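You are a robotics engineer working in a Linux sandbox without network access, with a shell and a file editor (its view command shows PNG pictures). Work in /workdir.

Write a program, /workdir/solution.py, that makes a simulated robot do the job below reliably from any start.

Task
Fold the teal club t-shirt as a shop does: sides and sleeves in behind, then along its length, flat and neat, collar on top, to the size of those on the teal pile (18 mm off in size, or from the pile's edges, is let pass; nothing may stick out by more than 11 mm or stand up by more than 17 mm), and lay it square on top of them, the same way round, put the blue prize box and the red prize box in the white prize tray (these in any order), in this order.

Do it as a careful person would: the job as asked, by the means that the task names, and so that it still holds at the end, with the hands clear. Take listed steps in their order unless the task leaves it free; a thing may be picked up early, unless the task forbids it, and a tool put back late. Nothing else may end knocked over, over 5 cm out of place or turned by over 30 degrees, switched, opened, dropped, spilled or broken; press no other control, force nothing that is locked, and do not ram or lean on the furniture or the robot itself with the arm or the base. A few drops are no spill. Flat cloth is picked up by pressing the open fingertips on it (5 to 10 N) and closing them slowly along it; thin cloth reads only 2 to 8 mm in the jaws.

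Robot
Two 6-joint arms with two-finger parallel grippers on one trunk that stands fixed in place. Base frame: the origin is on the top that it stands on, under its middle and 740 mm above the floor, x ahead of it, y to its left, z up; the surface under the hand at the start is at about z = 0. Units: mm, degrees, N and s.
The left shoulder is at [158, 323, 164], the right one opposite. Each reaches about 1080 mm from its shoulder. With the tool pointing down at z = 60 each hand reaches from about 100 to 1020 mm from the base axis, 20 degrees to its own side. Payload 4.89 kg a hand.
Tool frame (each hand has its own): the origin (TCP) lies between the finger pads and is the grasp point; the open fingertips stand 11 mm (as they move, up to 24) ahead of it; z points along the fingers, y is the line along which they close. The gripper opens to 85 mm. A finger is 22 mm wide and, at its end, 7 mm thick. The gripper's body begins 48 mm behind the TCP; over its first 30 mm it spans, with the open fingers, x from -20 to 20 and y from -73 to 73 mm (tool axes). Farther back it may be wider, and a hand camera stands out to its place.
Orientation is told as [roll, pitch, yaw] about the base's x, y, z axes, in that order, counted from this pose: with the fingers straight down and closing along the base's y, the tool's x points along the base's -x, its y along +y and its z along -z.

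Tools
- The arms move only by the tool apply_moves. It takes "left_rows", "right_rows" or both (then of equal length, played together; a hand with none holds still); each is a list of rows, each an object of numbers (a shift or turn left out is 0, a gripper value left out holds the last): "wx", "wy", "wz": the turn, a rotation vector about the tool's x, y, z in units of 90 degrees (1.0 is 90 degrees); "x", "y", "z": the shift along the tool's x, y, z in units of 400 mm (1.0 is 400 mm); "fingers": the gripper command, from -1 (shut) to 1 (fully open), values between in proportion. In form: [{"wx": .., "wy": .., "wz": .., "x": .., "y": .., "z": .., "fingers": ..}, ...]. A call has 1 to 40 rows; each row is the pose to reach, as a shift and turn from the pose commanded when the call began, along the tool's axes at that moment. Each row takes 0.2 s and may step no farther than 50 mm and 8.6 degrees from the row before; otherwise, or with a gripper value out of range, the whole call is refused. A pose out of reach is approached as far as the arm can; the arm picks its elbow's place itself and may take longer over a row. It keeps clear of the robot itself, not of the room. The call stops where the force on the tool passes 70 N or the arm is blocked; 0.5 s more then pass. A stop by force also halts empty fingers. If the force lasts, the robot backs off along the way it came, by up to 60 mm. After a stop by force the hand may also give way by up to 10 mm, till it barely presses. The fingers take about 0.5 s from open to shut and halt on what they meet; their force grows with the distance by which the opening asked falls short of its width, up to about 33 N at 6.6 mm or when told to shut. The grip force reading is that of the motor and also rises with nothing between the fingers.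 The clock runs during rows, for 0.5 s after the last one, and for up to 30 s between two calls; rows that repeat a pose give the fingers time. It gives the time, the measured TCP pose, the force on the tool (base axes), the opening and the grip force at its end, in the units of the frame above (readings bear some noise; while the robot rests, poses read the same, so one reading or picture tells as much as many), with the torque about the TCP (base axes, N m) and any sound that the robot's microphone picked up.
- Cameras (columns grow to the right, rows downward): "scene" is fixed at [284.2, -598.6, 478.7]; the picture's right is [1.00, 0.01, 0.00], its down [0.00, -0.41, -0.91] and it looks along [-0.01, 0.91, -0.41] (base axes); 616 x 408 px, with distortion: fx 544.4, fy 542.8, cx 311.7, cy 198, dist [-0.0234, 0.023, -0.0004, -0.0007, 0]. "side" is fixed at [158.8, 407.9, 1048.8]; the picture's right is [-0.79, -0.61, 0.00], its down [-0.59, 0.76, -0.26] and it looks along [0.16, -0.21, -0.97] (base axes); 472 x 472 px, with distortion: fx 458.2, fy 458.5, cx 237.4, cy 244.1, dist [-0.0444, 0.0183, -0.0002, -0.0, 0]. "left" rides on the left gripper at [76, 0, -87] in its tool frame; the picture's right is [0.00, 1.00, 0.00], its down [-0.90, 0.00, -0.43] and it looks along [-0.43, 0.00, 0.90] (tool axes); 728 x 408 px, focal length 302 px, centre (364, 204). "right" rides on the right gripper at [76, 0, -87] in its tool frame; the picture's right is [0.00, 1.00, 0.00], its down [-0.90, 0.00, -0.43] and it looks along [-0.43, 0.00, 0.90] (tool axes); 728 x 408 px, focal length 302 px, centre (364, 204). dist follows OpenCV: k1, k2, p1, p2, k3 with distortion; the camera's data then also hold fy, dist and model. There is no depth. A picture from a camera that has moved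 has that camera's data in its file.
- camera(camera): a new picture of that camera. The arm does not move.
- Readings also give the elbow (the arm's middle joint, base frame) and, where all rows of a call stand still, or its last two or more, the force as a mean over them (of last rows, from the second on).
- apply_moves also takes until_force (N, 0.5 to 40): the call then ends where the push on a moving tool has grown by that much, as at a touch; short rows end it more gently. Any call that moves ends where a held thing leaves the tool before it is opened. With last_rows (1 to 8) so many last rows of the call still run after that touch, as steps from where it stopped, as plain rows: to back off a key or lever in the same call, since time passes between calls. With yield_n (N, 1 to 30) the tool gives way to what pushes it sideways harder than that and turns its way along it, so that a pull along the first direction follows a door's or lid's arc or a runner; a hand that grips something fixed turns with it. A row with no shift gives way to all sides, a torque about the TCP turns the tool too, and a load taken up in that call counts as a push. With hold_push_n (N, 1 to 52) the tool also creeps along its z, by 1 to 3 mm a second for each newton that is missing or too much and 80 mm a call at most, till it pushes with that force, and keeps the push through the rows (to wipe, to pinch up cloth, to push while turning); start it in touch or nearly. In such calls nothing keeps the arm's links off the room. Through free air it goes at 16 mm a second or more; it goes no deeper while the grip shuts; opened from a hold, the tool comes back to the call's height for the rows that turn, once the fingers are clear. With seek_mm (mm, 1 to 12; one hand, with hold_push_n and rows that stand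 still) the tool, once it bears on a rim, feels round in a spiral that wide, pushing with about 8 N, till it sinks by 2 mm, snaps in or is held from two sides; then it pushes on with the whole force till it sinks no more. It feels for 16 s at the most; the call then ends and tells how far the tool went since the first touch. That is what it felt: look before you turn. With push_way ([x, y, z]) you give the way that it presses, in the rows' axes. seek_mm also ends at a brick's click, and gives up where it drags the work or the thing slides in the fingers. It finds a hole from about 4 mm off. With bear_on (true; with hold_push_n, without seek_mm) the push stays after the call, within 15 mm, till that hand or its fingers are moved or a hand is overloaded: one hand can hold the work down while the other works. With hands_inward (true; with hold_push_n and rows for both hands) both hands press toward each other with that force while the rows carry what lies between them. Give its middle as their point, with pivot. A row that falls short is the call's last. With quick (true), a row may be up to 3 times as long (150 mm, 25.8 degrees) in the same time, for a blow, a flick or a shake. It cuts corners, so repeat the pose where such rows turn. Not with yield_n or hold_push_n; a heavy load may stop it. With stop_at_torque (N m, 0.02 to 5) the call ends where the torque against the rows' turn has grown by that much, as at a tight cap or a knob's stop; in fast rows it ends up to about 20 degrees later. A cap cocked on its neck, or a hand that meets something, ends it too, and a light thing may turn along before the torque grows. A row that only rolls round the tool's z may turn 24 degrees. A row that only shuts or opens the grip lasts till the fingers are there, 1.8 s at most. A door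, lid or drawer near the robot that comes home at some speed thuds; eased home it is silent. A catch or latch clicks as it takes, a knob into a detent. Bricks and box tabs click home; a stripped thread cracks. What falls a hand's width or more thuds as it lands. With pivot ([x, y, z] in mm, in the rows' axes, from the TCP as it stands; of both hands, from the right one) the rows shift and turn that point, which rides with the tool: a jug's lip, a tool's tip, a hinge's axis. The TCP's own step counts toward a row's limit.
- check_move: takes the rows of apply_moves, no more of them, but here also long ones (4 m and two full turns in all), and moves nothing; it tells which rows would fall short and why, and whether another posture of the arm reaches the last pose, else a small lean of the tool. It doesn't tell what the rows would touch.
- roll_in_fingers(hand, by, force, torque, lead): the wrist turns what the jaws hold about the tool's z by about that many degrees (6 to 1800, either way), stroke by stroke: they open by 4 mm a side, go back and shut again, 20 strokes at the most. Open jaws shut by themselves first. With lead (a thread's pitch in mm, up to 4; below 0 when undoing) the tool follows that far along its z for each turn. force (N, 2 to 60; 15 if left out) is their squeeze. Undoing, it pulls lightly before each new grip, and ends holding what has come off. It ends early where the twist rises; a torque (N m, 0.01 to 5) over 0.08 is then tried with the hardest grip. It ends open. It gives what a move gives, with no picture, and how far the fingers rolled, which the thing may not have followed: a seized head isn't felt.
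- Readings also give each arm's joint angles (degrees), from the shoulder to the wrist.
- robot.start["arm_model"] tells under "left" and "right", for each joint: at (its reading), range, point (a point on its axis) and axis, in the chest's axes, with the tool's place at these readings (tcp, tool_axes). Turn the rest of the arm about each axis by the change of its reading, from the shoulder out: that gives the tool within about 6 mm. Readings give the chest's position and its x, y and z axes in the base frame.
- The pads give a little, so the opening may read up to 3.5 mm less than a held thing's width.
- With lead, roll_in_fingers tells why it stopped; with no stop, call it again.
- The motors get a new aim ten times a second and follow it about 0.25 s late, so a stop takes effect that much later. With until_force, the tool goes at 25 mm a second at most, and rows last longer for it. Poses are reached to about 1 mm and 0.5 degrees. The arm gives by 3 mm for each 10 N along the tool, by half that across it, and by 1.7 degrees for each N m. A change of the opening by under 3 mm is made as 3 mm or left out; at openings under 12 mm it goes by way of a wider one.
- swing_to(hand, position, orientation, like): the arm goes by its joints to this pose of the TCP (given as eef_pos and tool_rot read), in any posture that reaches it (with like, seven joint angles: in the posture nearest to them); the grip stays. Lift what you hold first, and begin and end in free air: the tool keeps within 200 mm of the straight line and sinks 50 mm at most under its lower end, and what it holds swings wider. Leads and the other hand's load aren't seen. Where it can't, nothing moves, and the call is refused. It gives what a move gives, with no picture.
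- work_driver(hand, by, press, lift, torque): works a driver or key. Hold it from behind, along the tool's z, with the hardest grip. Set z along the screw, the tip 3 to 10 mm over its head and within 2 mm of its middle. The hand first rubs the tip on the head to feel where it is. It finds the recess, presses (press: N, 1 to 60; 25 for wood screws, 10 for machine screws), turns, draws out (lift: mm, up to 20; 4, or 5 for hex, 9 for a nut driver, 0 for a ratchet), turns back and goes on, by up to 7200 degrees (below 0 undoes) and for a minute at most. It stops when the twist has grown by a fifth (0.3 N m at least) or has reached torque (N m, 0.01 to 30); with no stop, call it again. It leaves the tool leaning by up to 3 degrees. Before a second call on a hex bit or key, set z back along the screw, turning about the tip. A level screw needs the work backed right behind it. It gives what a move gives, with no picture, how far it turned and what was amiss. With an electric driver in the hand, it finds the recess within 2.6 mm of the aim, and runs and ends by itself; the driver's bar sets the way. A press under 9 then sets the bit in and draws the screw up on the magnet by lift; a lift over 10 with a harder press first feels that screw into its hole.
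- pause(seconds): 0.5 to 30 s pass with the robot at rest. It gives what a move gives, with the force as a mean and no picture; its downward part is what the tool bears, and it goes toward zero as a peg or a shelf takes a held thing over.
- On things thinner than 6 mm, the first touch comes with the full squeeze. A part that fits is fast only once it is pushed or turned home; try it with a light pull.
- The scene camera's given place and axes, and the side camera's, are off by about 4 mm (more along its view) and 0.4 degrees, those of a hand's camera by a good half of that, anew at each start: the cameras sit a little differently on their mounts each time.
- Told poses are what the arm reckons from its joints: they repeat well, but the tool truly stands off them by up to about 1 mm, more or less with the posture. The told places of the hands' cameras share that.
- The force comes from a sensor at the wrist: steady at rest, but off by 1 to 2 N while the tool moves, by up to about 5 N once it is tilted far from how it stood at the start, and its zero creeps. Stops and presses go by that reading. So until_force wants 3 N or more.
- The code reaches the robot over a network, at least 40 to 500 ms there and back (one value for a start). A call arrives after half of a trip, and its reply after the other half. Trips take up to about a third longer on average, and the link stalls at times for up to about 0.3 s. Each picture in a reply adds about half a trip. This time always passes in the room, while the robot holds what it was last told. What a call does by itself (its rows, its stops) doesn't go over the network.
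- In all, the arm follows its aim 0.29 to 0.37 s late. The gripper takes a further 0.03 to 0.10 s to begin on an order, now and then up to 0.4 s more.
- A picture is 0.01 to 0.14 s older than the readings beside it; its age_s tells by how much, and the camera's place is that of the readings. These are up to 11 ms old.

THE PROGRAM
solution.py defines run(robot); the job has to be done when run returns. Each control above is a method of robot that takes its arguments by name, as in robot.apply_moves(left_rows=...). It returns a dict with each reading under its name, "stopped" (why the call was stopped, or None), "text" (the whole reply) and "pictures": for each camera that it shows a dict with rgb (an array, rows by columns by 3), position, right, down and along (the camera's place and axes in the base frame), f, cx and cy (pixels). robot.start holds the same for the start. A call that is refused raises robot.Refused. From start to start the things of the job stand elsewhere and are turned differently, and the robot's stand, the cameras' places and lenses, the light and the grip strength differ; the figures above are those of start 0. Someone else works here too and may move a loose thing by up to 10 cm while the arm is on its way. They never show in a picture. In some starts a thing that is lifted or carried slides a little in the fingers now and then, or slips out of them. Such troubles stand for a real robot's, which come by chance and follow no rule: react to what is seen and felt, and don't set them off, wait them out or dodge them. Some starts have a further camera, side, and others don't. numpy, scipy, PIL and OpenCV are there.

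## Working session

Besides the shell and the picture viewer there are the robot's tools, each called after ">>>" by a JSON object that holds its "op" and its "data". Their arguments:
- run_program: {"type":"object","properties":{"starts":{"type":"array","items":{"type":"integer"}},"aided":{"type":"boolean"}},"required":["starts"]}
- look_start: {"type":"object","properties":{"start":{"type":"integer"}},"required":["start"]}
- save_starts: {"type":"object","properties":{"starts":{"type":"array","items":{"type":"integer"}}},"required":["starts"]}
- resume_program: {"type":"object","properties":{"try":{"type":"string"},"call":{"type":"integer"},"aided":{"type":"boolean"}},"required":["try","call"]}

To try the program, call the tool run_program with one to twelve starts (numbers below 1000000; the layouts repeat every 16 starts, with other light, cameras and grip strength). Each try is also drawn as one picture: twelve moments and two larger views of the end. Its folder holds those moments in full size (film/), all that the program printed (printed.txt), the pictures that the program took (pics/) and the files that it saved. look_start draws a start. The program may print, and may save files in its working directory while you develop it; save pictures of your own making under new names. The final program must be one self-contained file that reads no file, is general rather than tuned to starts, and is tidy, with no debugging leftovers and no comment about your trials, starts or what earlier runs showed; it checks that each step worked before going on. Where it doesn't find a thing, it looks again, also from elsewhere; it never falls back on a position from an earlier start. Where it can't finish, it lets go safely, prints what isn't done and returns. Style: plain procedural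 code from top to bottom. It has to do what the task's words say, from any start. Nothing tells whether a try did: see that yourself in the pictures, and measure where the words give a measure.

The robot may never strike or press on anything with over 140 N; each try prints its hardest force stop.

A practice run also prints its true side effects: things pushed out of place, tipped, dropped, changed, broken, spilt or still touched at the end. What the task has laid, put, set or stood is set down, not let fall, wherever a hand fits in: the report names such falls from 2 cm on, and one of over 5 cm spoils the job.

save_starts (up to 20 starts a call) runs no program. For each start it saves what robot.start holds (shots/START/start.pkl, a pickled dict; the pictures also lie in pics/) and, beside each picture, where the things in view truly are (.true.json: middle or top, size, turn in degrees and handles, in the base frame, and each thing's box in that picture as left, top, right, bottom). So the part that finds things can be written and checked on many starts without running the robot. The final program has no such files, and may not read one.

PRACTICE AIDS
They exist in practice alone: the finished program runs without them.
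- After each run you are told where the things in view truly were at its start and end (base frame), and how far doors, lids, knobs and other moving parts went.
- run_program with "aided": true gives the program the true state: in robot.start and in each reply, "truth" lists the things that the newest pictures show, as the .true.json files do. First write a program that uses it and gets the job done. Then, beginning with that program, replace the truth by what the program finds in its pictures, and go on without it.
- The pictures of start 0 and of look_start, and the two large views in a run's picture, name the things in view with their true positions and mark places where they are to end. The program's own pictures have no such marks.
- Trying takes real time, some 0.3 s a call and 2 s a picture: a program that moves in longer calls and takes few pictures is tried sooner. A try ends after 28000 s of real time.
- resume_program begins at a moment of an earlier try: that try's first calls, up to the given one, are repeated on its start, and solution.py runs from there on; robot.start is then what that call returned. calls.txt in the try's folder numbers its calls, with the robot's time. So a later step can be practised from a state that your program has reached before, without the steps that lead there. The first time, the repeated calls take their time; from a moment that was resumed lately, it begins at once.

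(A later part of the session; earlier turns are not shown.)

```bash
cd /workdir/dev; cat act2.py; cat act3.py; cat act4.py
```

```text
def rot2(deg): u=unit(deg); return np.array([u,perp(u)]).T
def local(p,f): return (p-f[:2])@rot2(f[2])
def world(f,a,b): return f[:2]+rot2(f[2])@np.array([a,b],float)
def track(p,f,keep):
    T=S['shape']; k=keep(T[:,0],T[:,1]); N=normals(T)[k][::3]; T=T[k][::3]; tree=cKDTree(p); f=f.copy()
    for reach in (40,20,10,6,4):
        W=f[:2]+T@rot2(f[2]).T; d,i=tree.query(W); m=d<reach
        f=least_squares(lambda g:((local(p[i[m]],g)-T[m])*N[m]).sum(1),f,loss='soft_l1').x
    return f
def profile(p,f):
    L=local(p,f); out=[]
    for a in (15,60,120,180,240,300,360,420,450):
        k=abs(L[:,0]-a)<3
        if k.any(): out.append('%d:%.0f/%.0f'%(a,L[k,1].max(),L[k,1].min()))
    return ' '.join(out)+' a %.0f..%.0f'%(L[:,0].min(),L[:,0].max())
def reachable(h,ways): return 'every row is in reach' in check(h,ways)
def nip(h,q,w=22,force=7,n=5):
    a=q.copy(); a[2]+=50
    move(h,[a,q],w)
    q=pose(h); down=axes(q).T@[0,0,-1.0]
    r=send(h,[(q,w)]*n+[(q,0)]*2,hold_push_n=force,push_way=[float(x) for x in down])
    return r[h+'_width']
def let_go(h,w,*shifts):
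    q=pose(h); send(h,[(q,w)]*2); ways=[]
    for s in shifts:
        a=q.copy(); a[:3]+=s; ways.append(a)
    a=ways[-1].copy(); a[2]+=60
    move(h,ways+[a],w,step=25)
def hem_op(p,f,s,b_end,wipe,z_end=32):
    u=unit(f[2]); v=perp(u); c,e1,e2=hem_corner(p,u,s); n=perp(e1)*np.sign(perp(e1)@e2)
    yaw=wrap(angle(e1),0 if s>0 else 180)
    if s<0: move('left',at((340,570),200,yaw),22)
    for a,t in ((14,0),(14,15),(14,25),(14,32),(25,32),(35,32),(45,32),(60,32)):
        q=at(c+e1*a+n*9,31+t/15,yaw,t,f[2]+180); e=at(world(f,a,s*b_end),z_end+t/15,wrap(f[2],yaw),t,f[2]+180)
        up=q.copy(); up[2]+=50; m=q.copy(); m[2]-=7
        if reachable('left',[up,m]+arc(q,e,50,4)): break
    log('hem',s,c,a,t,nip('left',q))
    move('left',arc(pose('left'),e,50,10),step=30)
    snap('left','hold%d'%S['n'])
    let_go('left',24,np.r_[-s*v*wipe[0],wipe[1]])
def sleeve_op(p,f,s,al=0.5,ex=0,z_end=28):
    u=unit(f[2]); Y=f[2]; c,e1,e2=cuff(p,u,s); n=perp(e1)*np.sign(perp(e1)@e2)
    g=c+e1*117*(1-al)+n*9; yaw=wrap(angle(e1),Y)
    q=np.array([281,219])+al*np.array([101,59])-9*np.array([-0.5,0.866])
    log('cuff',c,yaw,nip('left',at(g,31,yaw)))
    move('left',arc(pose('left'),at(world(f,q[0],s*(215-q[1]-ex)),z_end,Y-s*30,50,Y+s*90),95),step=30)
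    let_go('left',24,-25*axes(pose('left'))[:,2])
def look(name,f,keep):
    p=overview(name); f=track(p,f,keep); log('frame',f.round(1),profile(p,f)); S['shape']=local(p,f); return p,f
def runno(): return int(re.search(r'(\d+)_start', os.getcwd()).group(1))
def watch(): move('right',[at((470,50),250,-90,30,90),at((450,300),170,-90,80,90)],85)
def filmed(ways,every,**kw):
    for i in range(0,len(ways),every):
        move('left',ways[i:i+every],**kw); snap('right','w%03d'%S['n'])
HALF=105
def tipped(xy,z,yaw,tilt=0,toward=0):
    q=at(xy,z,yaw,tilt,toward); q[:3]-=24*axes(q)[:,2]; return q
def safe(ways):
    out=[]
    for q in ways:
        q=q.copy(); d=q[:2]-[60,420]; q[:2]-=6*d/np.linalg.norm(d); out.append(q)
    return reachable('left',out)
def nip2(q,w=29,force=8):
    for w in (w,w+7):
        got=nip('left',q,w,force); log('nip',w,got,S['r']['left_gripper_force'])
        if 2.5<got<12: return True
        a=pose('left'); send('left',[(a,w)]*2); a[2]+=15; move('left',a)
    return False
def hem_op(p,f,s,wipe,allow=17,z_end=9,lean=0):
    u=unit(f[2]); v=perp(u); c,e1,e2=hem_corner(p,u,s); n=perp(e1)*np.sign(perp(e1)@e2)
    yaw=wrap(angle(e1),0 if s>0 else 180)
    if s<0: move('left',at((340,570),200,yaw),29)
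    for a,t in ((14,0),(12,15),(10,25),(10,32),(20,32),(30,32),(40,32),(55,32)):
        lift=11*np.sin(np.radians(t))
        q=tipped(c+e1*a+n*20,7+lift,yaw,t,f[2]+180); e=tipped(world(f,a,s*(2*HALF-145.5+allow)),z_end+lift,wrap(f[2],yaw),t,f[2]+180)
        up=q.copy(); up[2]+=50; m=q.copy(); m[2]-=7
        if safe([up,m]+arc(q,e,40,4)): break
    log('hem',s,c,a,t,nip2(q))
    move('left',arc(pose('left'),e,42,10),step=30)
    snap('left','hold%d'%S['n'])
    let_go('left',20,np.r_[-s*v*wipe[0],wipe[1]])
def sleeve_op(p,f,s,al=0.5,allow=17,z_end=12,hgt=95,tilt=50):
    u=unit(f[2]); Y=f[2]; c,e1,e2=cuff(p,u,s); n=perp(e1)*np.sign(perp(e1)@e2)
    g=c+e1*117*(1-al)+n*20; yaw=wrap(angle(e1),Y)
    q=np.array([281,219])+al*np.array([101,59])-34.5*np.array([-0.5,0.866])
    log('cuff',c,yaw,nip2(at(g,31,yaw)))
    e=pitched(at((0,0),0,Y-s*30),tilt,Y+s*(90-30)); e[:3]=np.r_[world(f,q[0],s*(2*HALF-q[1]+allow)),z_end]-24*axes(e)[:,2]
    move('left',arc(pose('left'),e,hgt),step=30)
    snap('left','hold%d'%S['n'])
    let_go('left',20,-30*axes(pose('left'))[:,2])
def half_op(p,f,path,film=False):
    L=local(p,f); mid=lambda a:(lambda k:(L[k,1].max()+L[k,1].min())/2)(abs(L[:,0]-a)<3)
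    a0=np.median(L[(abs(L[:,1]-mid(20))<15)&(L[:,0]<60),0]); Y=f[2]; b0,b1=mid(20),mid(430)
    move('left',at((330,640),200,Y+90),29)
    for t in (0,8,16,24):
        q=tipped(world(f,a0+20,b0),7+11*np.sin(np.radians(t)),Y+90,t,Y-90); up=q.copy(); up[2]+=50; m=q.copy(); m[2]-=7
        if safe([up,m]): break
    log('half',t,nip2(q)); ways=[]
    for a,z,pt in path:
        e=pitched(at((0,0),0,Y+90,t*max(0,1-a/200),Y-90),pt,Y+180); e[:3]=np.r_[world(f,a,b0+(b1-b0)*a/450),z]-24*axes(e)[:,2]; ways.append(e)
    if film: filmed(ways,1,step=35)
    else: move('left',ways,step=35)
    let_go('left',20,np.r_[unit(Y)*25,10]); move('left',at(world(f,300,0),250,Y+90))
def placed(xy,z,q): q=q.copy(); q[:3]=np.r_[xy,z]-24*axes(q)[:,2]; return q
def sleeve_op(p,f,s,al=0.65,allow=17,z_end=12,hgt=95,tilt=0,wipe=(15,15),mid=0):
    u=unit(f[2]); Y=f[2]; c,e1,e2=cuff(p,u,s); n=perp(e1)*np.sign(perp(e1)@e2)
    g=c+e1*117*(1-al)+n*20; yaw=wrap(angle(e1),Y)
    q=np.array([281,219])+al*np.array([101,59])-34.5*np.array([-0.5,0.866])
    log('cuff',c,yaw,nip2(at(g,31,yaw)))
    e=placed(world(f,q[0],s*(2*HALF-q[1]+allow)),z_end,pitched(at((0,0),0,Y-s*30),tilt,Y+s*60))
    ways=arc(pose('left'),e,hgt)
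    for i,w in enumerate(ways): w[4:]+=mid*np.sin(np.pi*(i+1)/len(ways))**2*unit(Y+s*75)
    move('left',ways,step=30)
    snap('left','hold%d'%S['n'])
    let_go('left',20,np.r_[-unit(Y+s*60)*wipe[0],wipe[1]])
def half_op(p,f,path,film=0,yaw=90,ins=20,wipe=(25,10)):
    L=local(p,f); mid=lambda a:(lambda k:(L[k,1].max()+L[k,1].min())/2)(abs(L[:,0]-a)<3)
    a0=np.median(L[(abs(L[:,1]-mid(20))<15)&(L[:,0]<60),0]); Y=f[2]; b0,b1=mid(20),mid(430)
    move('left',at((330,640),200,Y+yaw),29); tw=Y-90 if yaw==90 else Y+180
    for t in (0,8,16,24):
        q=tipped(world(f,a0+ins,b0),7+11*np.sin(np.radians(t)),Y+yaw,t,tw); up=q.copy(); up[2]+=50; m=q.copy(); m[2]-=7
        if safe([up,m]): break
    log('half',t,nip2(q)); ways=[]
    for a,z,pt in path:
        ways.append(placed(world(f,a,b0+(b1-b0)*a/450),z,pitched(at((0,0),0,Y+yaw,t*max(0,1-a/200),tw),pt,Y+180)))
    if film: filmed(ways,film,step=35)
    else: move('left',ways,step=35)
    let_go('left',20,np.r_[unit(Y)*wipe[0],wipe[1]]); move('left',at(world(f,300,0),250,Y+yaw))
def pick_op(p,f,w=50,ins=12,t=10,force=7):
    L=local(p,f); Y=f[2]; a0=np.median(L[(abs(L[:,1])<30)&(L[:,0]<350),0]); k=abs(L[:,0]-a0-40)<3; b=(L[k,1].max()+L[k,1].min())/2
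    move('left',at(world(f,a0,0),200,Y+90),w)
    q=tipped(world(f,a0+ins,b),(w/2+7)*np.sin(np.radians(t))+(12 if t==0 else 6),Y+90,t,Y)
    log('pick',a0,b,nip('left',q,w,force,n=6))
def lift_op(f):
    g=pose('left'); Y=f[2]
    move('left',[at(g[:2]+unit(Y)*15,130,Y+90),at(g[:2]+unit(Y)*110,330,Y+90)],step=35,rest=1); snap('right','h1')
    move('left',at((480,520),335,0),step=40,turn=7,rest=2); snap('right','h2')
    move('right',[at((470,0),250,-90,30,90),at((300,-90),200,-50,65,130)])
def lay_op(pile,path,back=35):
    PY=pile['yaw']+90; pf=np.r_[pile['centre'][:2],PY]
    move('left',[at((450,380),340,-25),at(world(pf,200,0),330,PY-90)],step=40,turn=7,rest=2); snap('right','h3')
    ways=[tipped(world(pf,a,0),z,PY-90,t,PY) for a,z,t in path]
    for i in range(0,len(ways),2):
        move('left',ways[i:i+2],step=25,turn=5); snap('right','k%d'%i)
    let_go('left',36,np.r_[-unit(PY)*back,8])
    move('left',[at((100,170),300,-90,10,90),at((330,220),340,-90),at((430,400),340,0),at((300,780),350,0)])
    snap('right','k9'); final('end')
def final(name):
    move('right',at((170,185),330,0,25,180),85,rest=2); pic=snap('right',name); log(name,truth())
    cv2.imwrite(name+'_top.png',topview(pic,-120,290,0,400,z=60)[:,:,::-1])
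```

```bash
cd /workdir/dev; cat act5.py; cat e11.py; cat e12.py; cat caps.py
```

```text
HANDS=('left','right')
def send2(path,**kw):
    r=S['robot'].apply_moves(**{h+'_rows':rows_for(h,[(q[i],w) for q,w in path]) for i,h in enumerate(HANDS)},**kw); S['r']=r; S['n']+=1
    log('[%d]'%S['n'],brief(r,HANDS),extra(r)); return r
def poses(): return np.array([pose(h) for h in HANDS])
def move2(ways,w=None,step=48,turn=8.2,rest=0,**kw):
    path=[]; a=poses()
    for b in ways:
        n=int(max(1,np.ceil(np.linalg.norm((b-a)[:,:3],axis=1).max()/step),np.ceil(np.linalg.norm((b-a)[:,3:],axis=1).max()/turn)))
        path+=[a+(b-a)*i/n for i in range(1,n+1)]; a=b
    path+=[a]*rest
    while path:
        r=send2([(q,w) for q in path[:20]],**kw)
        if r['stopped'] or np.linalg.norm(poses()-path[:20][-1],axis=1).max()>8: return False
        path=path[20:]
    return True
def tipq(xy,z,yaw,lean):
    q=np.array([xy[0],xy[1],z,yaw,*lean],float); q[:3]-=24*axes(q)[:,2]; return q
def pair(xy,z,T,l,r,hb=58):
    v=perp(unit(T)); return np.array([tipq(xy-hb*v,z,T-270,l),tipq(xy+hb*v,z,T-90,r)])
def packet(p,f):
    f=f.copy(); hull=cv2.convexHull(p.astype('f4'))[:,0]
    for i in range(3):
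        L=local(p,f); H=local(hull,f); a0=H[:,0].min(); k=(L[:,0]>a0+25)&(L[:,0]<a0+195)
        sides=[np.polyfit(L[m,0],L[m,1],1) for m in (k&(L[:,1]>70),k&(L[:,1]<-70))]
        m=(L[:,0]<a0+30)&(abs(L[:,1])>55)&(abs(L[:,1])<85); e=np.polyfit(L[m,1],L[m,0],1); mid=(sides[0]+sides[1])/2
        f=np.r_[world(f,e[1],mid[1]+mid[0]*e[1]),f[2]+np.degrees(np.arctan(mid[0]))]
    L=local(p,f); log('packet',f.round(1),'widths',[round(np.polyval(sides[0]-sides[1],a)) for a in (20,200)],'len %.0f'%L[:,0].max(),'skew %.1f'%np.degrees(e[0]))
    return f
def overview(name,c=None,z=3):
    c=S['c'] if c is None else c
    x=min(S['c'][0]-20,410); q=at((x,c[1]),490,0,12,180); move('left',([q-[0,0,150,0,0,0]] if pose('left')[0]>x+20 else [])+[q],85,rest=2)
    pic=mounted(snap('left',name),S['cal']['left']); log(name,truth())
    cv2.imwrite(name+'_top.png',topview(pic,100,760,c[1]-345,c[1]+295,z=z)[:,:,::-1]); S['pic']=pic
    return outline(pic,c,z)[0]
def slide_op(f,goal,T,force=5,yaw0=0):
    c=world(f,115,0); move('left',[at(c,120,f[2]+yaw0),at(c,34,f[2]+yaw0)],85)
    send('left',[(pose('left'),85)]*6,hold_push_n=force); a=pose('left'); b=a.copy(); b[:2]=goal; b[3]+=T-f[2]
    n=24; send('left',[(a+(b-a)*i/n,85) for i in range(1,n+1)]+[(b,85)]*2,hold_push_n=force)
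    a=pose('left'); a[2]+=80; move('left',a)
    return np.r_[np.array(goal)-115*unit(T),T]
def pick2(f,w=50,ins=12,tl=5,tr=18,hb=58,force=7):
    T=f[2]; u=unit(T); v=perp(u); l=tl*u+3*v; r=tr*u-3*v; g=world(f,ins,0)
    q=pair(g,0,T,l,r,hb); q[:,2]+=(w/2+7)*np.sin(np.radians([tl,tr]))+8; up=q.copy(); up[:,2]+=70
    move('left',[pose('left')-[0,0,150,40,0,0],up[0]+[0,0,100,0,0,0]],w); move('right',[at(up[1][:2]-[0,200],260,T-90,tr,T),up[1]+[0,0,100,0,0,0]],w)
    assert move2([up,q],w); q=poses()
    r_=send2([(q,w)]*6+[(q,0)]*2,hold_push_n=force); log('pick2',r_['left_width'],r_['right_width'])
    return l,r
def views(n):
    for cam in ('scene','side'): snap(cam,n+cam)
def carry2(f,l,r,pf,hb=58):
    T=f[2]; move2([pair(world(f,a,0),z,T,l,r,hb) for a,z in ((15,50),(30,120),(45,220),(30,300))],step=35,rest=1); views('h1')
    TP=pf[2]+180; a=world(f,30,0); b=world(pf,210,0); ways=[]
    for s in np.linspace(0,1,7)[1:]: ways.append(pair(a+(b-a)*s,300+10*s,T+(TP-T)*min(1,s*1.3),l*(1-s)+s*np.array([0,-3]),r*(1-s)+s*np.array([0,3]),hb))
    move2(ways,step=35,rest=3); views('h2')
def lay2(pf,path,hb=58,wo=30,wipe=(18,10)):
    TP=pf[2]+180; ways=[pair(world(pf,a,0),z,TP,l,r,hb) for a,z,l,r in path]
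    for i in range(0,len(ways),2):
        move2(ways[i:i+2],step=25,turn=5); snap('scene','k%d'%i)
    q=poses(); send2([(q,wo)]*3); a=q.copy(); a[:,:2]-=wipe[0]*unit(pf[2]); a[:,2]+=wipe[1]; b=a.copy(); b[:,2]+=50
    move2([a,b,pair(world(pf,-90,0),200,TP,(7,-14),(-23,-17),hb),pair(world(pf,20,0),280,TP,(0,-3),(-3,3),hb),pair(world(pf,200,0),320,TP,(0,-3),(0,3),hb)],step=40)
    move('right',at((350,0),330,0),85); move('left',[at((430,400),340,0),at((300,780),350,0)],85); snap('scene','k9'); final('end')
def run(robot):
    init(robot); k={0:0,7:1,5:2,12:3}[startno()%16]
    c=np.array(truth(r=robot.start)['centre'][:2])
    move('left',at((300,780),350,0),85)
    move('right',at((170,185),330,0,25,180),85,rest=2); snap('right','pile')
    pile=max((o for o in S['truth'] if o['name'].startswith('folded')),key=lambda o:o['centre'][2]); log('PILE',pile)
    watch()
    p=survey(c); o,u=frame(p); f=np.r_[o,angle(u)]; S['shape']=local(p,f); log('frame',f)
    wipe=(15,15); kw=[dict(),dict(tilt=25,wipe=(20,12)),dict(mid=40,wipe=(25,10)),dict(mid=40,wipe=(15,15))][k]
    hem_op(p,f,1,wipe); p,f=look('l1',f,lambda a,b:b<60)
    sleeve_op(p,f,1,**kw); p,f=look('l2',f,lambda a,b:b<60)
    hem_op(p,f,-1,wipe); p,f=look('l3',f,lambda a,b:b>-50)
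    sleeve_op(p,f,-1,z_end=16,**kw); p,f=look('l4',f,lambda a,b:b>-50); log('BASE',S['n'],f.tolist(),S['cal']['left'].tolist())
    low=[(40,30,0),(70,45,15),(110,50,30),(160,50,40),(220,55,40),(290,60,40),(380,60,20),(450,28,0)]
    if k==0: half_op(p,f,[(40,25,0),(70,32,0),(110,35,0),(160,35,0),(220,38,0),(290,42,0),(380,45,0),(450,28,0)],1)
    if k==1: half_op(p,f,low,1)
    if k==2: half_op(p,f,[(40,25,10),(70,35,25),(110,38,45),(160,38,55),(220,40,55),(290,45,55),(380,45,50),(450,32,45)],1)
    if k==3: half_op(p,f,[(40,30,10),(70,45,25),(110,50,45),(160,50,60),(220,55,60),(290,60,60),(380,55,60),(470,32,55)],1,yaw=0,ins=6)
    p=overview('l5'); log('BASE2',S['n'],profile(p,f))
    pick_op(p,f); lift_op(f)
    lay_op(pile,[(140,280,0),(100,255,5),(40,200,20),(-20,140,40),(-70,90,55),(-100,62,60)])
def run(robot):
    init(robot); S['n']=78; S['c']=np.array([403,659.]); S['cal']['left']=np.array([-0.2005,0.5839,-0.1371,-0.2547,-0.0586,-0.0118,-0.003])
    pf=np.array([32,177,3.0])
    move('right',[at((450,150),200,-90,70,90),at((470,20),280,-90,60,90)])
    f=packet(overview('l5',z=10),np.array([388,663,-0.3]))
    f=slide_op(f,(530,430),138); snap('right','r6')
    move('right',at((400,-50),300,20))
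    f=packet(overview('l6',np.array([530,430.]),z=10),f); log('BASE3',S['n'],f.tolist())
    l,r=pick2(f); views('g'); snap('left','gl'); snap('right','gr')
    carry2(f,l,r,pf); log('BASE4',S['n'])
    lay2(pf,[(130,285,(0,-3),(0,3)),(95,262,(0,-2),(0,3)),(50,222,(1,-1),(-2,4)),(5,175,(3,-1),(-8,3)),(-40,125,(9,-1),(-22,-4)),(-75,85,(16,-6),(-27,-14)),(-97,58,(17,-8),(-33,-18))])
exec(open('/workdir/dev/lib.py').read())
Z=np.array([0,0,1.0])
def seg(a,b,r,name,step=20):
    n=max(2,int(np.linalg.norm(b-a)/step)+2); return (name,np.linspace(a,b,n),r)
def arm(h,q,w=0,flip=1):
    s=1 if h=='left' else -1; B=np.array([60,420.*s,0]); A=axes(q); p=q[:3]; z=A[:,2]; W=p-242*z
    d=W[:2]-B[:2]; r=np.linalg.norm(d)
    if r<140: return None
    hd=np.arctan2(d[1],d[0])+s*np.arcsin(134/r); e=np.array([np.cos(hd),np.sin(hd),0]); l=s*np.array([e[1],-e[0],0])
    n=np.cross(l,z)*s*flip; n/=np.linalg.norm(n)
    W2=W-100*n; Sh=B+[0,0,164]; al=(W2-Sh)@e; ht=(W2-Sh)[2]; D=np.hypot(al,ht)
    if D>812 or D<120: return None
    a=np.arctan2(ht,al)+np.arccos((425**2+D*D-392**2)/(2*425*D)); E=Sh+425*(np.cos(a)*e+np.sin(a)*Z); W1=W2-134*l
    parts=[seg(B+[0,0,20],B+[0,0,175],62,'base'),seg(Sh,Sh+150*l,62,'sh'),seg(Sh+138*l,E+138*l,52,'up'),seg(E+150*l,E,60,'el'),seg(E+7*l,W1+7*l,42,'fore'),
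           seg(W1-10*l,W2+10*l,43,'w1'),seg(W2-10*n,W,43,'w2'),seg(W-12*z,p-140*z,43,'w3'),
           seg(p-140*z,p-85*z,39,'grip'),seg(p-55*z-(22+w*0.36)*A[:,1],p-55*z+(22+w*0.36)*A[:,1],21,'kn'),
           seg(p-40*z-(w/2+6)*A[:,1],p+12*z-(w/2+2)*A[:,1],12,'f1'),seg(p-40*z+(w/2+6)*A[:,1],p+12*z+(w/2+2)*A[:,1],12,'f2'),
           seg(p-125*z+30*A[:,0],p-100*z+82*A[:,0],22,'cam')]
    return parts,np.degrees(hd),D
MAST=[seg(np.array([-5,0,100.]),np.array([-170,0,800.]),21,'mast'),seg(np.array([-100,0,98.]),np.array([50,0,98.]),26,'brk'),seg(np.array([0,0,0.]),np.array([0,0,40.]),48,'mb')]
from scipy.spatial.distance import cdist
def gap(P,Q): return min((cdist(a[1],b[1]).min()-a[2]-b[2],a[0],b[0]) for a in P for b in Q)
def selfgap(P): return min(gap(P[5:],P[:3]),gap(P[8:],P[4:5]),gap(P[4:5],P[:1]))
def tipq(xy,z,yaw,tx,ty):
    q=np.array([xy[0],xy[1],z,yaw,tx,ty],float); q[:3]-=24*axes(q)[:,2]; return q
def clear(ql,qr,w=0):
    L=arm('left',ql,w); R=arm('right',qr,w)
    if L is None or R is None: return [(-200,'ik','')]
    L=L[0]; R=R[0]
    return [selfgap(L),gap(L[4:],MAST),gap(R[2:],MAST),gap(L[:8],R[4:]),gap(L[8:],R[4:])]
```

```bash
cd /workdir/dev; cat tile.py tops.py film.py endv.py; ls ../runs; ls ../runs/019*; ls ../shots/0 ../shots/0/pics; python3 -c "
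import pickle,json
s=pickle.load(open('/workdir/shots/0/start.pkl','rb'))
print(s.keys()); print({k:{kk:(vv if kk!='rgb' else vv.shape) for kk,vv in v.items()} for k,v in s['pictures'].items()})
"; cat ../shots/0/pics/000_scene.true.json | head -c 3000
```

```text
#!/usr/bin/env python3
import sys, cv2, numpy as np, glob, os
# tile.py run cols scale names...   (run may be a glob such as 003_start1)
runs=sorted(glob.glob('/workdir/runs/%s'%sys.argv[1]) or glob.glob('/workdir/runs/%s*'%sys.argv[1]), key=lambda s:(s.split('_start')[0], int(''.join(c for c in s.split('_start')[1].split('_')[0] if c.isdigit()))))
cols=int(sys.argv[2]); sc=float(sys.argv[3])
ims=[]
for run in runs:
  for n in sys.argv[4:]:
    for f in sorted(glob.glob(f'{run}/{n}.png')):
        im=cv2.imread(f); im=cv2.resize(im,None,fx=sc,fy=sc,interpolation=cv2.INTER_AREA if sc<1 else cv2.INTER_CUBIC)
        if os.environ.get('G'): im=(255*(im/255.)**float(os.environ['G'])).astype('u1')
        cv2.putText(im,run.split('_start')[1]+' '+os.path.basename(f)[:-4],(4,16),0,0.55,(0,255,255),1); ims.append(im)
H=max(i.shape[0] for i in ims); W=max(i.shape[1] for i in ims)
ims=[cv2.copyMakeBorder(i,0,H-i.shape[0],0,W-i.shape[1],cv2.BORDER_CONSTANT) for i in ims]
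while len(ims)%cols: ims.append(ims[0]*0)
cv2.imwrite('/workdir/v/t.png',np.vstack([np.hstack(ims[k:k+cols]) for k in range(0,len(ims),cols)]))
#!/usr/bin/env python3
import sys,cv2,numpy as np,glob
# tops.py runglob scale names... : contrast-stretched top views, one column per start
rows=[]; ds=sorted(glob.glob('/workdir/runs/%s*'%sys.argv[1]),key=lambda s:(s.split('_start')[0],int(s.split('start')[1]))); sc=float(sys.argv[2])
for n in sys.argv[3:]:
    ims=[]
    for d in ds:
        im=cv2.imread(f'{d}/{n}_top.png')
        if im is None: im=np.full((660,640,3),100,'u1')
        im=im[50:650,110:500]; g=im[...,1].astype('f4'); t=im[...,1]>im[...,2]; m=np.median(g[t]) if t.any() else 100
        g=np.clip((g/m-1)*300+140,0,255).astype('u1'); g=cv2.resize(g,None,fx=sc,fy=sc,interpolation=cv2.INTER_CUBIC if sc>1 else cv2.INTER_AREA)
        cv2.putText(g,d.split('/')[-1]+' '+n,(4,16),0,0.5,0,1); ims.append(g)
    rows.append(np.hstack(ims))
cv2.imwrite('/workdir/v/t.png',np.vstack(rows))
#!/usr/bin/env python3
import sys,cv2,numpy as np,glob
# film.py runs... : watch frames + last top view, one block per run
blocks=[]; cols=int(__import__('os').environ.get('C',6))
for r in sys.argv[1:]:
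    d=glob.glob('/workdir/runs/%s*'%r)[0]; ims=[]
    for f in sorted(glob.glob(d+'/w[0-9]*.png')):
        im=cv2.imread(f)[0:290,160:570]; ims.append(cv2.resize(im,(340,240),interpolation=cv2.INTER_AREA))
    for f in sorted(glob.glob(d+'/l[5-9]*_top.png')):
        im=cv2.imread(f); im=cv2.rotate(im,cv2.ROTATE_90_CLOCKWISE)[170:470,235:660]; ims.append(cv2.resize(im,(340,240),interpolation=cv2.INTER_AREA))
    ims=[(255*(i/255.)**0.7).astype('u1') for i in ims]
    cv2.putText(ims[0],r,(4,16),0,0.55,(0,0,255),2)
    while len(ims)%cols: ims.append(ims[0]*0)
    blocks+=[np.hstack(ims[k:k+cols]) for k in range(0,len(ims),cols)]
cv2.imwrite('/workdir/v/t.png',np.vstack(blocks))
#!/usr/bin/env python3
import sys,glob,re
exec(open('/workdir/dev/lib.py').read())
rows=[]
for r in sys.argv[1:]:
  for d in sorted(glob.glob('/workdir/runs/%s*'%r)):
    if not os.path.exists(d+'/end.pkl'): continue
    D=pickle.load(open(d+'/end.pkl','rb')); pic=D['pic']; k=int(d.split('start')[1])%16
    P=[o for o in D['truth'] if o['name'].startswith('folded')]; P=max(P,key=lambda o:o['centre'][2]); T=[o for o in D['truth'] if o['name'].startswith('teal')][0]
    c=np.array(P['centre'][:2]); u=unit(P['yaw']+90); v=np.array([-u[1],u[0]]); A,B=np.meshgrid(np.arange(170,-170,-0.8),np.arange(150,-150,-0.8),indexing='ij')
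    X=c+A[...,None]*u+B[...,None]*v; uu,vv=project(pic,np.dstack([X,np.full(A.shape,56.)])); im=cv2.remap(pic['rgb'][:,:,::-1],uu.astype('f4'),vv.astype('f4'),cv2.INTER_CUBIC)
    im=(255*(im/255.)**0.7).astype('u1'); px=lambda a,b:(int((150-b)/0.8),int((170-a)/0.8))
    cv2.rectangle(im,px(122,107.5),px(-122,-107.5),(0,0,255),1); loc=lambda p:((np.array(p[:2])-c)@u,(np.array(p[:2])-c)@v)
    for p in T['corners']: cv2.circle(im,px(*loc(p)),3,(255,0,0),-1)
    for p in T['own_corners']+[T['neck']]: cv2.circle(im,px(*loc(p)),3,(0,255,255),-1)
    cv2.putText(im,'%s top %.0f'%(d.split('/')[-1],T['top_z']),(3,14),0,0.5,(0,0,255),1); ims=[im]
    print(d.split('/')[-1],'top',T['top_z'],'centre',np.round(loc(T['centre'])),T['centre'][2],'corners',[(*np.round(loc(p)).astype(int).tolist(),int(p[2])) for p in T['corners']],'own',[(*np.round(loc(p)).astype(int).tolist(),int(p[2])) for p in T['own_corners']+[T['neck']]])
    for n in os.environ.get('N','k9 e1 e2').split():
        if not os.path.exists(f'{d}/{n}.pkl'): continue
        p=pickle.load(open(f'{d}/{n}.pkl','rb'))['pic']; x,y=project(p,np.r_[c,45]); s=p['f']*400/np.linalg.norm(np.r_[c,45]-p['position'])/600
        j=cv2.warpAffine(p['rgb'][:,:,::-1],np.array([[s,0,x-300*s],[0,s,y-212*s]]),(600,425),flags=cv2.INTER_CUBIC|cv2.WARP_INVERSE_MAP); ims.append((255*(j/255.)**0.65).astype('u1'))
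    rows.append(np.hstack(ims))
W=max(r.shape[1] for r in rows)
cv2.imwrite('/workdir/v/t.png',np.vstack([cv2.copyMakeBorder(r,0,0,0,W-r.shape[1],0) for r in rows]))
002_start0
003_start0
003_start16
003_start32
003_start48
004_start0
004_start112
004_start16
004_start32
004_start48
004_start64
004_start80
004_start96
005_start0
005_start12
005_start5
005_start7
006_start0
006_start12
006_start5
006_start7
007_start0
007_start16
007_start32
007_start48
008_start16
009_start7
010_start7
011_start0
011_start12
011_start5
011_start7
012_start0
013_start0
014_start0
015_start115
015_start19
015_start3
015_start35
015_start51
015_start67
015_start83
015_start99
016_start0
016_start12
016_start5
016_start7
017_start0
017_start12
017_start5
017_start7
018_start7
019_start7
calls.txt
end.pkl
end.png
end_top.png
film
film.png
gl.pkl
gl.png
gr.pkl
gr.png
gscene.pkl
gscene.png
gside.pkl
gside.png
h1scene.pkl
h1scene.png
h1side.pkl
h1side.png
h2scene.pkl
h2scene.png
h2side.pkl
h2side.png
k0.pkl
k0.png
k2.pkl
k2.png
k4.pkl
k4.png
k6.pkl
k6.png
k9.pkl
k9.png
l5.pkl
l5.png
l5_top.png
l6.pkl
l6.png
l6_top.png
log.txt
pics
printed.txt
r6.pkl
r6.png
solution.py
../shots/0:
pics
start.pkl

../shots/0/pics:
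000_left.json
000_left.png
000_left.true.json
000_right.json
000_right.png
000_right.true.json
000_scene.json
000_scene.png
000_scene.true.json
000_side.json
000_side.png
000_side.true.json
dict_keys(['stopped', 'text', 'clock', 'left_eef_pos', 'left_tool_rot', 'left_ft_force', 'left_torque', 'left_width', 'left_gripper_force', 'left_joint angles', 'left_elbow', 'right_eef_pos', 'right_tool_rot', 'right_ft_force', 'right_torque', 'right_width', 'right_gripper_force', 'right_joint angles', 'right_elbow', 'chest position', 'chest axes', 'pictures', 'arm_model'])
{'scene': {'position': array([ 284.2, -598.6,  478.7]), 'right': array([1.    , 0.0078, 0.    ]), 'down': array([ 0.0032, -0.4051, -0.9143]), 'along': array([-0.0072,  0.9142, -0.4051]), 'f': 544.4, 'cx': 311.7, 'cy': 198.0, 'fy': 542.8, 'dist': array([-0.0234,  0.023 , -0.0004, -0.0007,  0.    ]), 'model': 'radial', 'age_s': 0.054, 'rgb': (408, 616, 3)}, 'right': {'position': array([307.4,  61. , 398.8]), 'right': array([-7.e-04,  1.e+00,  1.e-04]), 'down': array([9.024e-01, 5.000e-04, 4.310e-01]), 'along': array([ 4.310e-01,  4.000e-04, -9.024e-01]), 'f': 301.5, 'cx': 364.0, 'cy': 204.0, 'age_s': 0.039, 'rgb': (408, 728, 3)}, 'left': {'position': array([365.6, 615.7, 401.8]), 'right': array([-1.4e-03,  1.0e+00, -8.0e-04]), 'down': array([0.9019, 0.0016, 0.4319]), 'along': array([ 4.319e-01, -2.000e-04, -9.019e-01]), 'f': 301.5, 'cx': 364.0, 'cy': 204.0, 'age_s': 0.018, 'rgb': (408, 728, 3)}, 'side': {'position': array([ 158.8,  407.9, 1048.8]), 'right': array([-0.7902, -0.6129,  0.    ]), 'down': array([-0.5918,  0.7629, -0.2603]), 'along': array([ 0.1595, -0.2056, -0.9655]), 'f': 458.2, 'cx': 237.4, 'cy': 244.1, 'fy': 458.5, 'dist': array([-0.0444,  0.0183, -0.0002, -0.    ,  0.    ]), 'model': 'radial', 'age_s':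 0.081, 'rgb': (472, 472, 3)}}
{"time_s": 0.0, "things": [{"name": "teal club t-shirt", "centre": [449.0, 625.0, 2.0], "corners": [[189.0, 807.0, 3.0], [189.0, 443.0, 2.0], [576.0, 350.0, 3.0], [576.0, 900.0, 3.0]], "top_z": 7.0, "own_corners": [[189.0, 443.0, 2.0], [189.0, 807.0, 3.0], [576.0, 900.0, 3.0], [576.0, 350.0, 3.0]], "lies_open": 1.0, "neck": [673.0, 625.0, 2.0], "box": [267, 140, 488, 229]}, {"name": "blue prize box", "centre": [432.0, 4.0, 20.0], "size": [50.0, 50.0, 24.0], "yaw": -105.0, "tilt": 0, "foot_top_z": [8.0, 32.0], "box": [399, 311, 440, 353]}, {"name": "prize tray", "top": [310.0, 220.0, 4.0], "size": [164.0, 104.0], "yaw": -90.0}, {"name": "red prize box", "centre": [351.0, 26.0, 20.0], "size": [50.0, 50.0, 24.0], "yaw": -105.0, "tilt": 0, "foot_top_z": [8.0, 32.0], "box": [338, 302, 379, 342]}, {"name": "prize board", "centre": [391.0, 15.0, 4.0], "size": [80.0, 160.0, 8.0], "yaw": -105.0, "tilt": 0, "foot_top_z": [0.0, 8.0], "box": [326, 309, 448, 367]}, {"name": "white prize tray", "centre": [310.0, 220.0, 18.0], "size": [170.0, 110.0, 35.0], "yaw": -90.0, "tilt": 0, "foot_top_z": [0.0, 35.0], "box": [292, 223, 363, 288]}, {"name": "folded club t-shirt", "centre": [84.0, 201.0, 31.0], "size": [215.0, 244.0, 21.0], "yaw": -93.0, "tilt": 0, "foot_top_z": [21.0, 41.0], "box": [110, 221, 267, 290]}, {"name": "folded club t-shirt", "centre": [93.0, 201.0, 10.0], "size": [215.0, 244.0, 21.0], "yaw": -96.0, "tilt": 0, "foot_top_z": [-2.0, 22.0], "box": [145, 242, 272, 300]}]}
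```

View /workdir/start0/pics/000_scene.png

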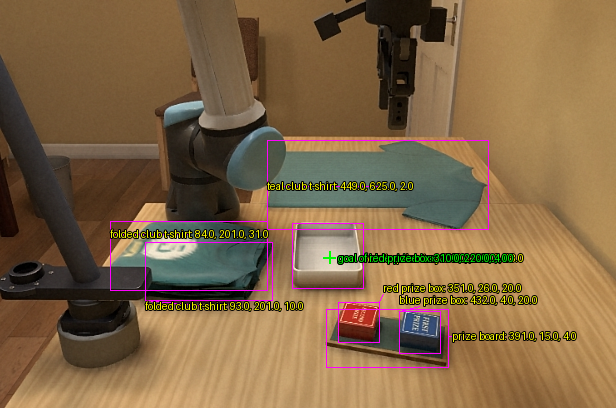

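```bash
cd /workdir/dev; cat > lay.py <<'E'
import json,glob,pickle,cv2,numpy as np
ims=[]
for k in range(16):
    T={}
    for f in glob.glob(f'/workdir/shots/{k}/pics/*.true.json'):
        for o in json.load(open(f))['things']:
            n=o['name']
            if n.startswith('folded') and o['centre'][2]<20: n='low'
            T[n]=o
    s=pickle.load(open(f'/workdir/shots/{k}/start.pkl','rb'))
    g=lambda n:(np.round(T[n]['centre'][:2]).astype(int).tolist(),T[n].get('yaw')) if n in T else None
    print(k,'shirt',g('teal club t-shirt')[0],'pile',g('folded club t-shirt'),'low',g('low'),'tray',g('white prize tray'),'blue',g('blue prize box'),'red',g('red prize box'),'L',s['left_eef_pos'],'R',s['right_eef_pos'],list(s['pictures']),[n for n in T if not any(w in n for w in ('shirt','prize','low'))])
    ims.append(cv2.resize(s['pictures']['right']['rgb'][:,:,::-1],None,fx=0.55,fy=0.55,interpolation=cv2.INTER_AREA))
cv2.imwrite('/workdir/v/t.png',np.vstack([np.hstack(ims[i:i+4]) for i in range(0,16,4)]))
E
python3 lay.py
```

```text
0 shirt [449, 625] pile ([84, 201], -93.0) low ([93, 201], -96.0) tray ([310, 220], -90.0) blue ([432, 4], -105.0) red ([351, 26], -105.0) L [441.4, 615.9, 315.0] R [383.6, 61.0, 311.8] ['scene', 'right', 'left', 'side'] []
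1 shirt [430, 640] pile None low None tray ([315, 223], -94.0) blue ([359, 18], 87.0) red ([443, 13], 87.0) L [392.3, 577.0, 316.6] R [474.7, 8.3, 328.8] ['scene', 'right', 'left', 'side'] []
2 shirt [473, 638] pile ([80, 193], -92.0) low ([89, 195], -94.0) tray ([315, 233], -92.0) blue ([357, 60], -90.0) red ([273, 60], -90.0) L [440.8, 667.2, 267.3] R [384.8, 57.0, 302.2] ['scene', 'right', 'left', 'side'] []
3 shirt [478, 647] pile None low None tray ([310, 220], -90.0) blue ([381, -31], 168.0) red ([398, 52], 168.0) L [344.0, 511.0, 288.4] R [475.0, 8.7, 332.5] ['scene', 'right', 'left', 'side'] []
4 shirt [451, 640] pile None low None tray ([314, 237], -90.0) blue ([348, 14], 117.0) red ([423, 51], 117.0) L [382.7, 513.0, 320.0] R [467.5, 82.1, 326.8] ['scene', 'right', 'left', 'side'] []
5 shirt [412, 650] pile None low None tray ([309, 217], -89.0) blue ([369, 58], 28.0) red ([409, -16], 28.0) L [516.9, 600.4, 252.2] R [467.2, 85.1, 284.1] ['scene', 'right', 'left', 'side'] []
6 shirt [460, 657] pile None low None tray ([310, 220], -90.0) blue ([418, 44], -91.0) red ([334, 45], -91.0) L [482.0, 585.2, 329.4] R [465.8, 90.2, 310.7] ['scene', 'right', 'left', 'side'] []
7 shirt [403, 659] pile None low None tray ([260, 220], -90.0) blue ([344, 56], -62.0) red ([270, 16], -62.0) L [453.7, 639.2, 301.0] R [384.9, 52.3, 291.4] ['scene', 'right', 'left', 'side'] []
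8 shirt [439, 643] pile None low None tray ([310, 220], -90.0) blue ([357, 60], -90.0) red ([273, 60], -90.0) L [420.2, 567.3, 332.4] R [388.1, 13.4, 332.1] ['scene', 'right', 'left', 'side'] []
9 shirt [449, 625] pile None low None tray ([316, 228], -93.0) blue ([357, 60], -90.0) red ([273, 60], -90.0) L [460.2, 475.3, 312.1] R [465.0, 93.5, 296.3] ['scene', 'right', 'left', 'side'] []
10 shirt [459, 654] pile ([82, 217], -85.0) low None tray ([305, 227], -90.0) blue ([354, 38], 52.0) red ([420, -14], 52.0) L [331.8, 507.4, 267.4] R [653.9, -282.0, 267.8] ['scene', 'right', 'left', 'side'] []
11 shirt [447, 657] pile ([85, 198], -86.0) low ([96, 206], -88.0) tray ([310, 220], -90.0) blue ([371, -27], 170.0) red ([386, 56], 170.0) L [402.8, 539.6, 326.1] R [383.2, 66.0, 276.4] ['scene', 'right', 'left', 'side'] []
12 shirt [430, 664] pile None low None tray ([310, 224], -87.0) blue ([348, 63], -17.0) red ([323, -17], -17.0) L [500.9, 627.0, 328.2] R [385.6, 45.6, 323.3] ['scene', 'right', 'left', 'side'] []
13 shirt [449, 625] pile None low None tray ([310, 220], -90.0) blue ([406, 3], -120.0) red ([333, 45], -120.0) L [486.2, 549.0, 340.9] R [474.1, 14.2, 289.3] ['scene', 'right', 'left', 'side'] []
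14 shirt [426, 652] pile None low None tray ([311, 218], -91.0) blue ([415, 7], -126.0) red ([347, 57], -126.0) L [412.8, 444.3, 234.9] R [466.8, 86.7, 291.3] ['scene', 'right', 'left', 'side'] []
15 shirt [449, 625] pile None low None tray ([315, 226], -87.0) blue ([401, -3], -132.0) red ([338, 53], -132.0) L [554.6, 587.7, 330.5] R [472.6, 44.4, 264.1] ['scene', 'right', 'left', 'side'] []
```

View /workdir/v/t.png

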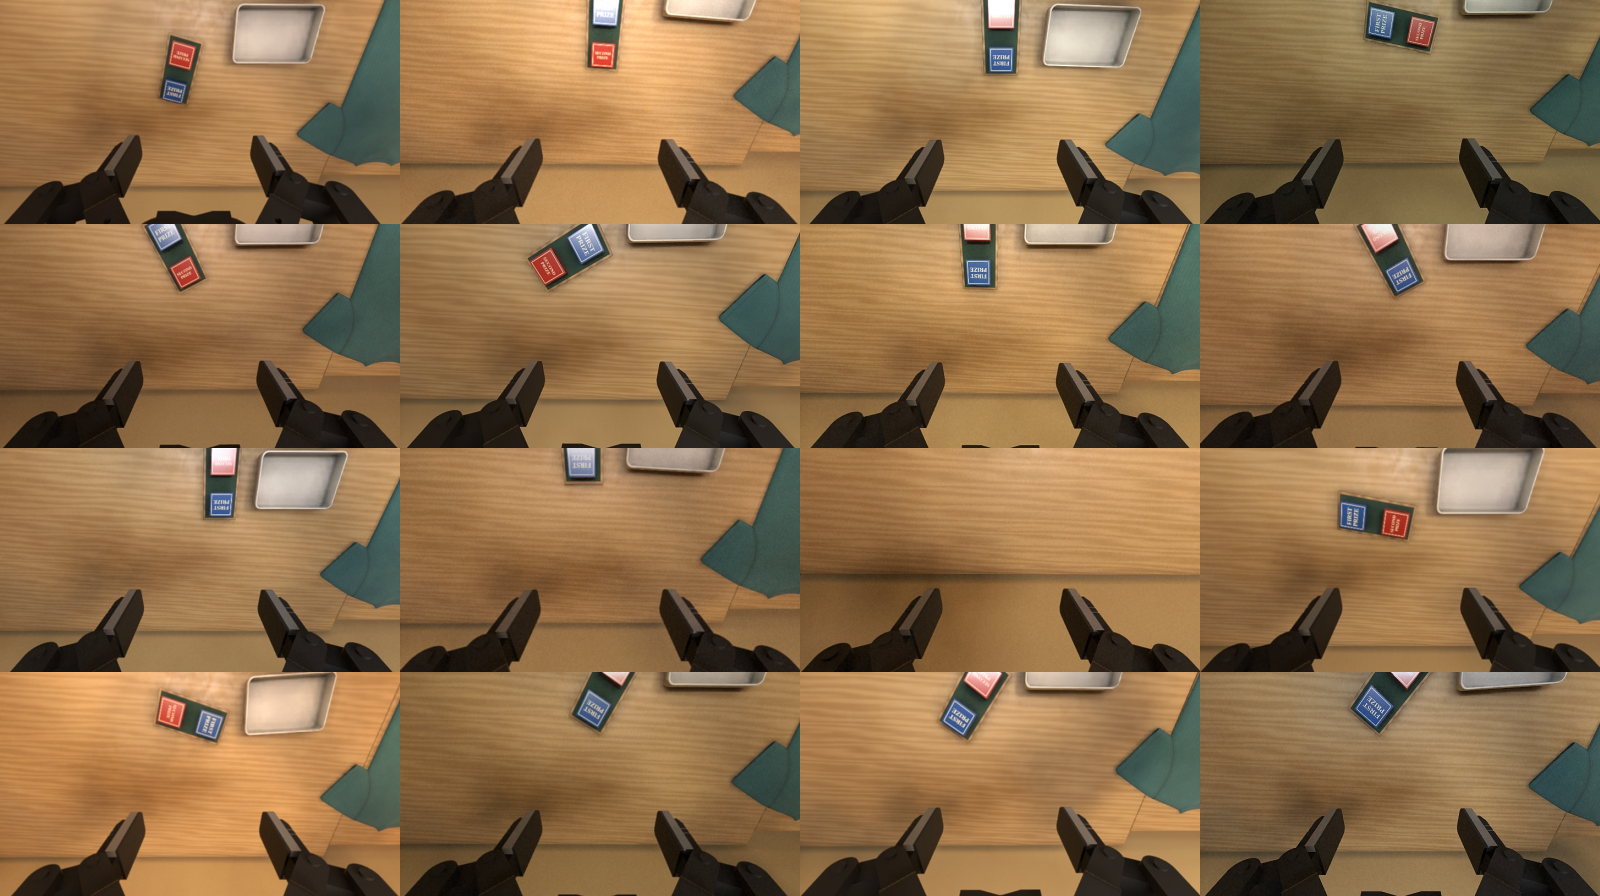

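```bash
cd /workdir/dev; python3 tops.py 017 0.95 l4 l5; cp ../v/t.png ../v/a.png; python3 endv.py 019; cp ../v/t.png ../v/b.png; cat ../runs/019_start7/log.txt | cut -c1-260 | head -60
```

```text
019_start7 top 81.0 centre [-14.  -4.] 56.0 corners [(-117, 96, 70), (-127, -110, 64), (104, -115, 44), (112, 103, 45)] own [(76, 66, 44), (74, -71, 49), (34, 10, 57), (37, -25, 48), (121, -12, 43)]
[79] t=142.6 real=3 r q=[470.0, 18.9, 278.4, -90.1, -0.0, 60.8] F=[0.1, 0.7, -0.5] w=85.2 g=0.0 
[80] t=144.1 real=4 l q=[382.9, 658.8, 490.6, -0.0, -12.0, 0.1] F=[0.3, 0.1, 0.2] w=85.2 g=0.2 
l5 {'name': 'teal club t-shirt', 'centre': [495.0, 661.0, 13.0], 'corners': [[394.0, 561.0, 33.0], [608.0, 550.0, 3.0], [612.0, 761.0, 3.0], [393.0, 769.0, 17.0]], 'top_z': 42.0, 'own_corners': [[459.0, 646.0, 16.0], [607.0, 692.0, 30.0], [528.0, 643.0, 9.0], 
packet [393.9 666.4  -2.8] widths [210, 219] len 236 skew -3.0
[82] t=147.7 real=14 l q=[508.8, 658.8, 33.9, -2.7, -0.2, -0.3] F=[0.4, -0.2, 0.1] w=85.2 g=0.1 
[83] t=149.7 real=51 l q=[509.0, 659.0, 25.1, -2.7, -0.1, -0.3] F=[0.5, -0.3, 1.5] w=85.2 g=0.0 
[84] t=155.8 real=124 l q=[529.5, 429.9, 20.8, 138.2, 0.3, 0.2] F=[0.6, 2.1, 5.7] w=85.2 g=0.5 
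[85] t=157.1 real=135 l q=[529.3, 429.9, 98.6, 138.0, 0.0, -0.1] F=[0.0, -0.1, -0.5] w=85.2 g=0.1 
[87] t=161.6 real=140 r q=[400.8, -50.0, 299.9, 20.3, 0.0, 0.0] F=[0.1, 0.3, -0.4] w=85.2 g=0.0 
[88] t=167.1 real=145 l q=[382.1, 430.9, 489.0, 0.0, -11.9, -0.1] F=[0.2, 0.2, -0.1] w=85.2 g=0.1 
l6 {'name': 'teal club t-shirt', 'centre': [528.0, 423.0, 12.0], 'corners': [[377.0, 459.0, 4.0], [501.0, 276.0, 16.0], [668.0, 402.0, 32.0], [549.0, 580.0, 3.0]], 'top_z': 41.0, 'own_corners': [[561.0, 403.0, 16.0], [436.0, 493.0, 28.0], [523.0, 460.0, 10.0],
packet [589.9 338.7 125.6] widths [223, 217] len 245 skew 0.1
BASE3 89 [589.8654444727499, 338.67022527042275, 125.59595259358058]
[90] t=172.0 real=150 l q=[633.0, 380.9, 205.3, -144.4, -5.6, 2.5] F=[0.3, 0.2, -0.2] w=50.4 g=0.1 
[91] t=175.0 real=152 r q=[539.3, 307.1, 209.3, 35.6, -8.2, 16.2] F=[-0.3, -0.6, -0.7] w=49.9 g=0.1 
[92] t=176.8 real=157 l q=[632.5, 380.9, 34.7, -144.3, -5.3, 2.0] F=[0.5, 0.0, 0.4] w=50.4 g=0.5 r q=[540.2, 307.9, 41.2, 35.2, -7.8, 16.6] F=[0.1, 0.3, 0.0] w=49.9 g=0.0 
[93] t=180.6 real=188 l q=[633.0, 380.7, 32.1, -144.3, -4.9, 2.4] F=[1.6, -1.0, 8.6] w=9.1 g=18.0 r q=[538.1, 313.0, 28.8, 35.5, -7.7, 16.7] F=[0.7, 0.2, 6.9] w=8.4 g=17.7 
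pick2 9.1 8.4
[98] t=185.3 real=241 l q=[622.3, 397.2, 320.3, -144.8, -5.7, 2.0] F=[-0.3, -0.2, -0.7] w=7.9 g=15.7 r q=[527.3, 323.4, 308.7, 35.2, -8.0, 16.2] F=[0.7, 0.4, -0.7] w=7.2 g=14.9 right hand out of reach, approached as far as the arm can: row 11 (row 11: joint 3 
[101] t=190.4 real=278 l q=[239.5, 246.1, 333.1, -86.9, 0.2, -3.1] F=[0.6, -0.4, -0.7] w=7.2 g=14.6 r q=[245.1, 128.9, 333.5, 93.1, -0.1, 3.2] F=[0.3, 0.5, -0.6] w=7.2 g=15.2 
BASE4 103
[104] t=193.2 real=302 l q=[123.6, 240.0, 286.2, -86.9, -0.1, -1.8] F=[0.7, -0.3, -0.4] w=7.2 g=14.5 r q=[129.7, 122.5, 285.8, 93.0, 0.4, 2.7] F=[-0.2, 0.2, -0.5] w=7.2 g=15.1 
[106] t=195.6 real=327 l q=[32.9, 236.1, 198.9, -87.2, 3.0, -0.9] F=[0.4, -0.6, -0.4] w=7.2 g=14.9 r q=[43.4, 118.6, 199.0, 92.8, -7.9, 3.1] F=[-0.1, 0.1, -0.5] w=7.2 g=15.2 
[108] t=198.2 real=355 l q=[-52.9, 232.6, 108.0, -86.7, 16.0, -6.1] F=[1.1, -1.1, -1.2] w=7.2 g=14.4 r q=[-29.4, 120.2, 105.7, 93.1, -27.2, -14.1] F=[1.1, 0.6, -1.8] w=7.2 g=15.1 
[110] t=199.9 real=374 l q=[-74.4, 233.3, 81.1, -87.2, 17.1, -7.9] F=[2.1, -1.0, 1.6] w=7.7 g=15.2 r q=[-49.0, 121.5, 78.2, 93.0, -32.9, -17.9] F=[1.1, 0.3, -0.4] w=7.2 g=15.2 
[112] t=201.9 real=394 l q=[-74.4, 233.3, 81.1, -87.2, 17.0, -7.9] F=[1.0, -0.9, -0.5] w=29.5 g=0.0 r q=[-49.8, 120.9, 78.1, 93.0, -33.0, -17.8] F=[-0.4, 0.8, -0.2] w=30.0 g=0.2 
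[113] t=205.8 real=426 l q=[228.7, 247.9, 343.5, -86.8, -0.2, -3.2] F=[0.6, 0.1, -0.2] w=29.5 g=0.0 r q=[235.4, 129.2, 343.2, 93.2, -0.2, 2.8] F=[-0.7, 0.7, -0.9] w=30.0 g=0.1 
[114] t=209.1 real=430 r q=[349.0, -0.1, 329.7, -0.2, 0.1, 0.4] F=[-0.3, 0.3, 0.2] w=85.2 g=0.2 
[115] t=214.9 real=444 l q=[300.5, 779.7, 351.9, -0.1, 0.1, 0.1] F=[0.2, 0.0, -0.3] w=85.2 g=0.0 
[117] t=217.7 real=451 r q=[170.8, 185.1, 329.7, -0.0, -25.1, -0.3] F=[0.4, -0.6, -1.2] w=85.2 g=0.2 
end {'name': 'teal club t-shirt', 'centre': [18.0, 172.0, 56.0], 'corners': [[-90.0, 267.0, 70.0], [-89.0, 61.0, 64.0], [142.0, 68.0, 44.0], [138.0, 286.0, 45.0]], 'top_z': 81.0, 'own_corners': [[104.0, 247.0, 44.0], [110.0, 110.0, 49.0], [65.0, 189.0, 57.0], 
```

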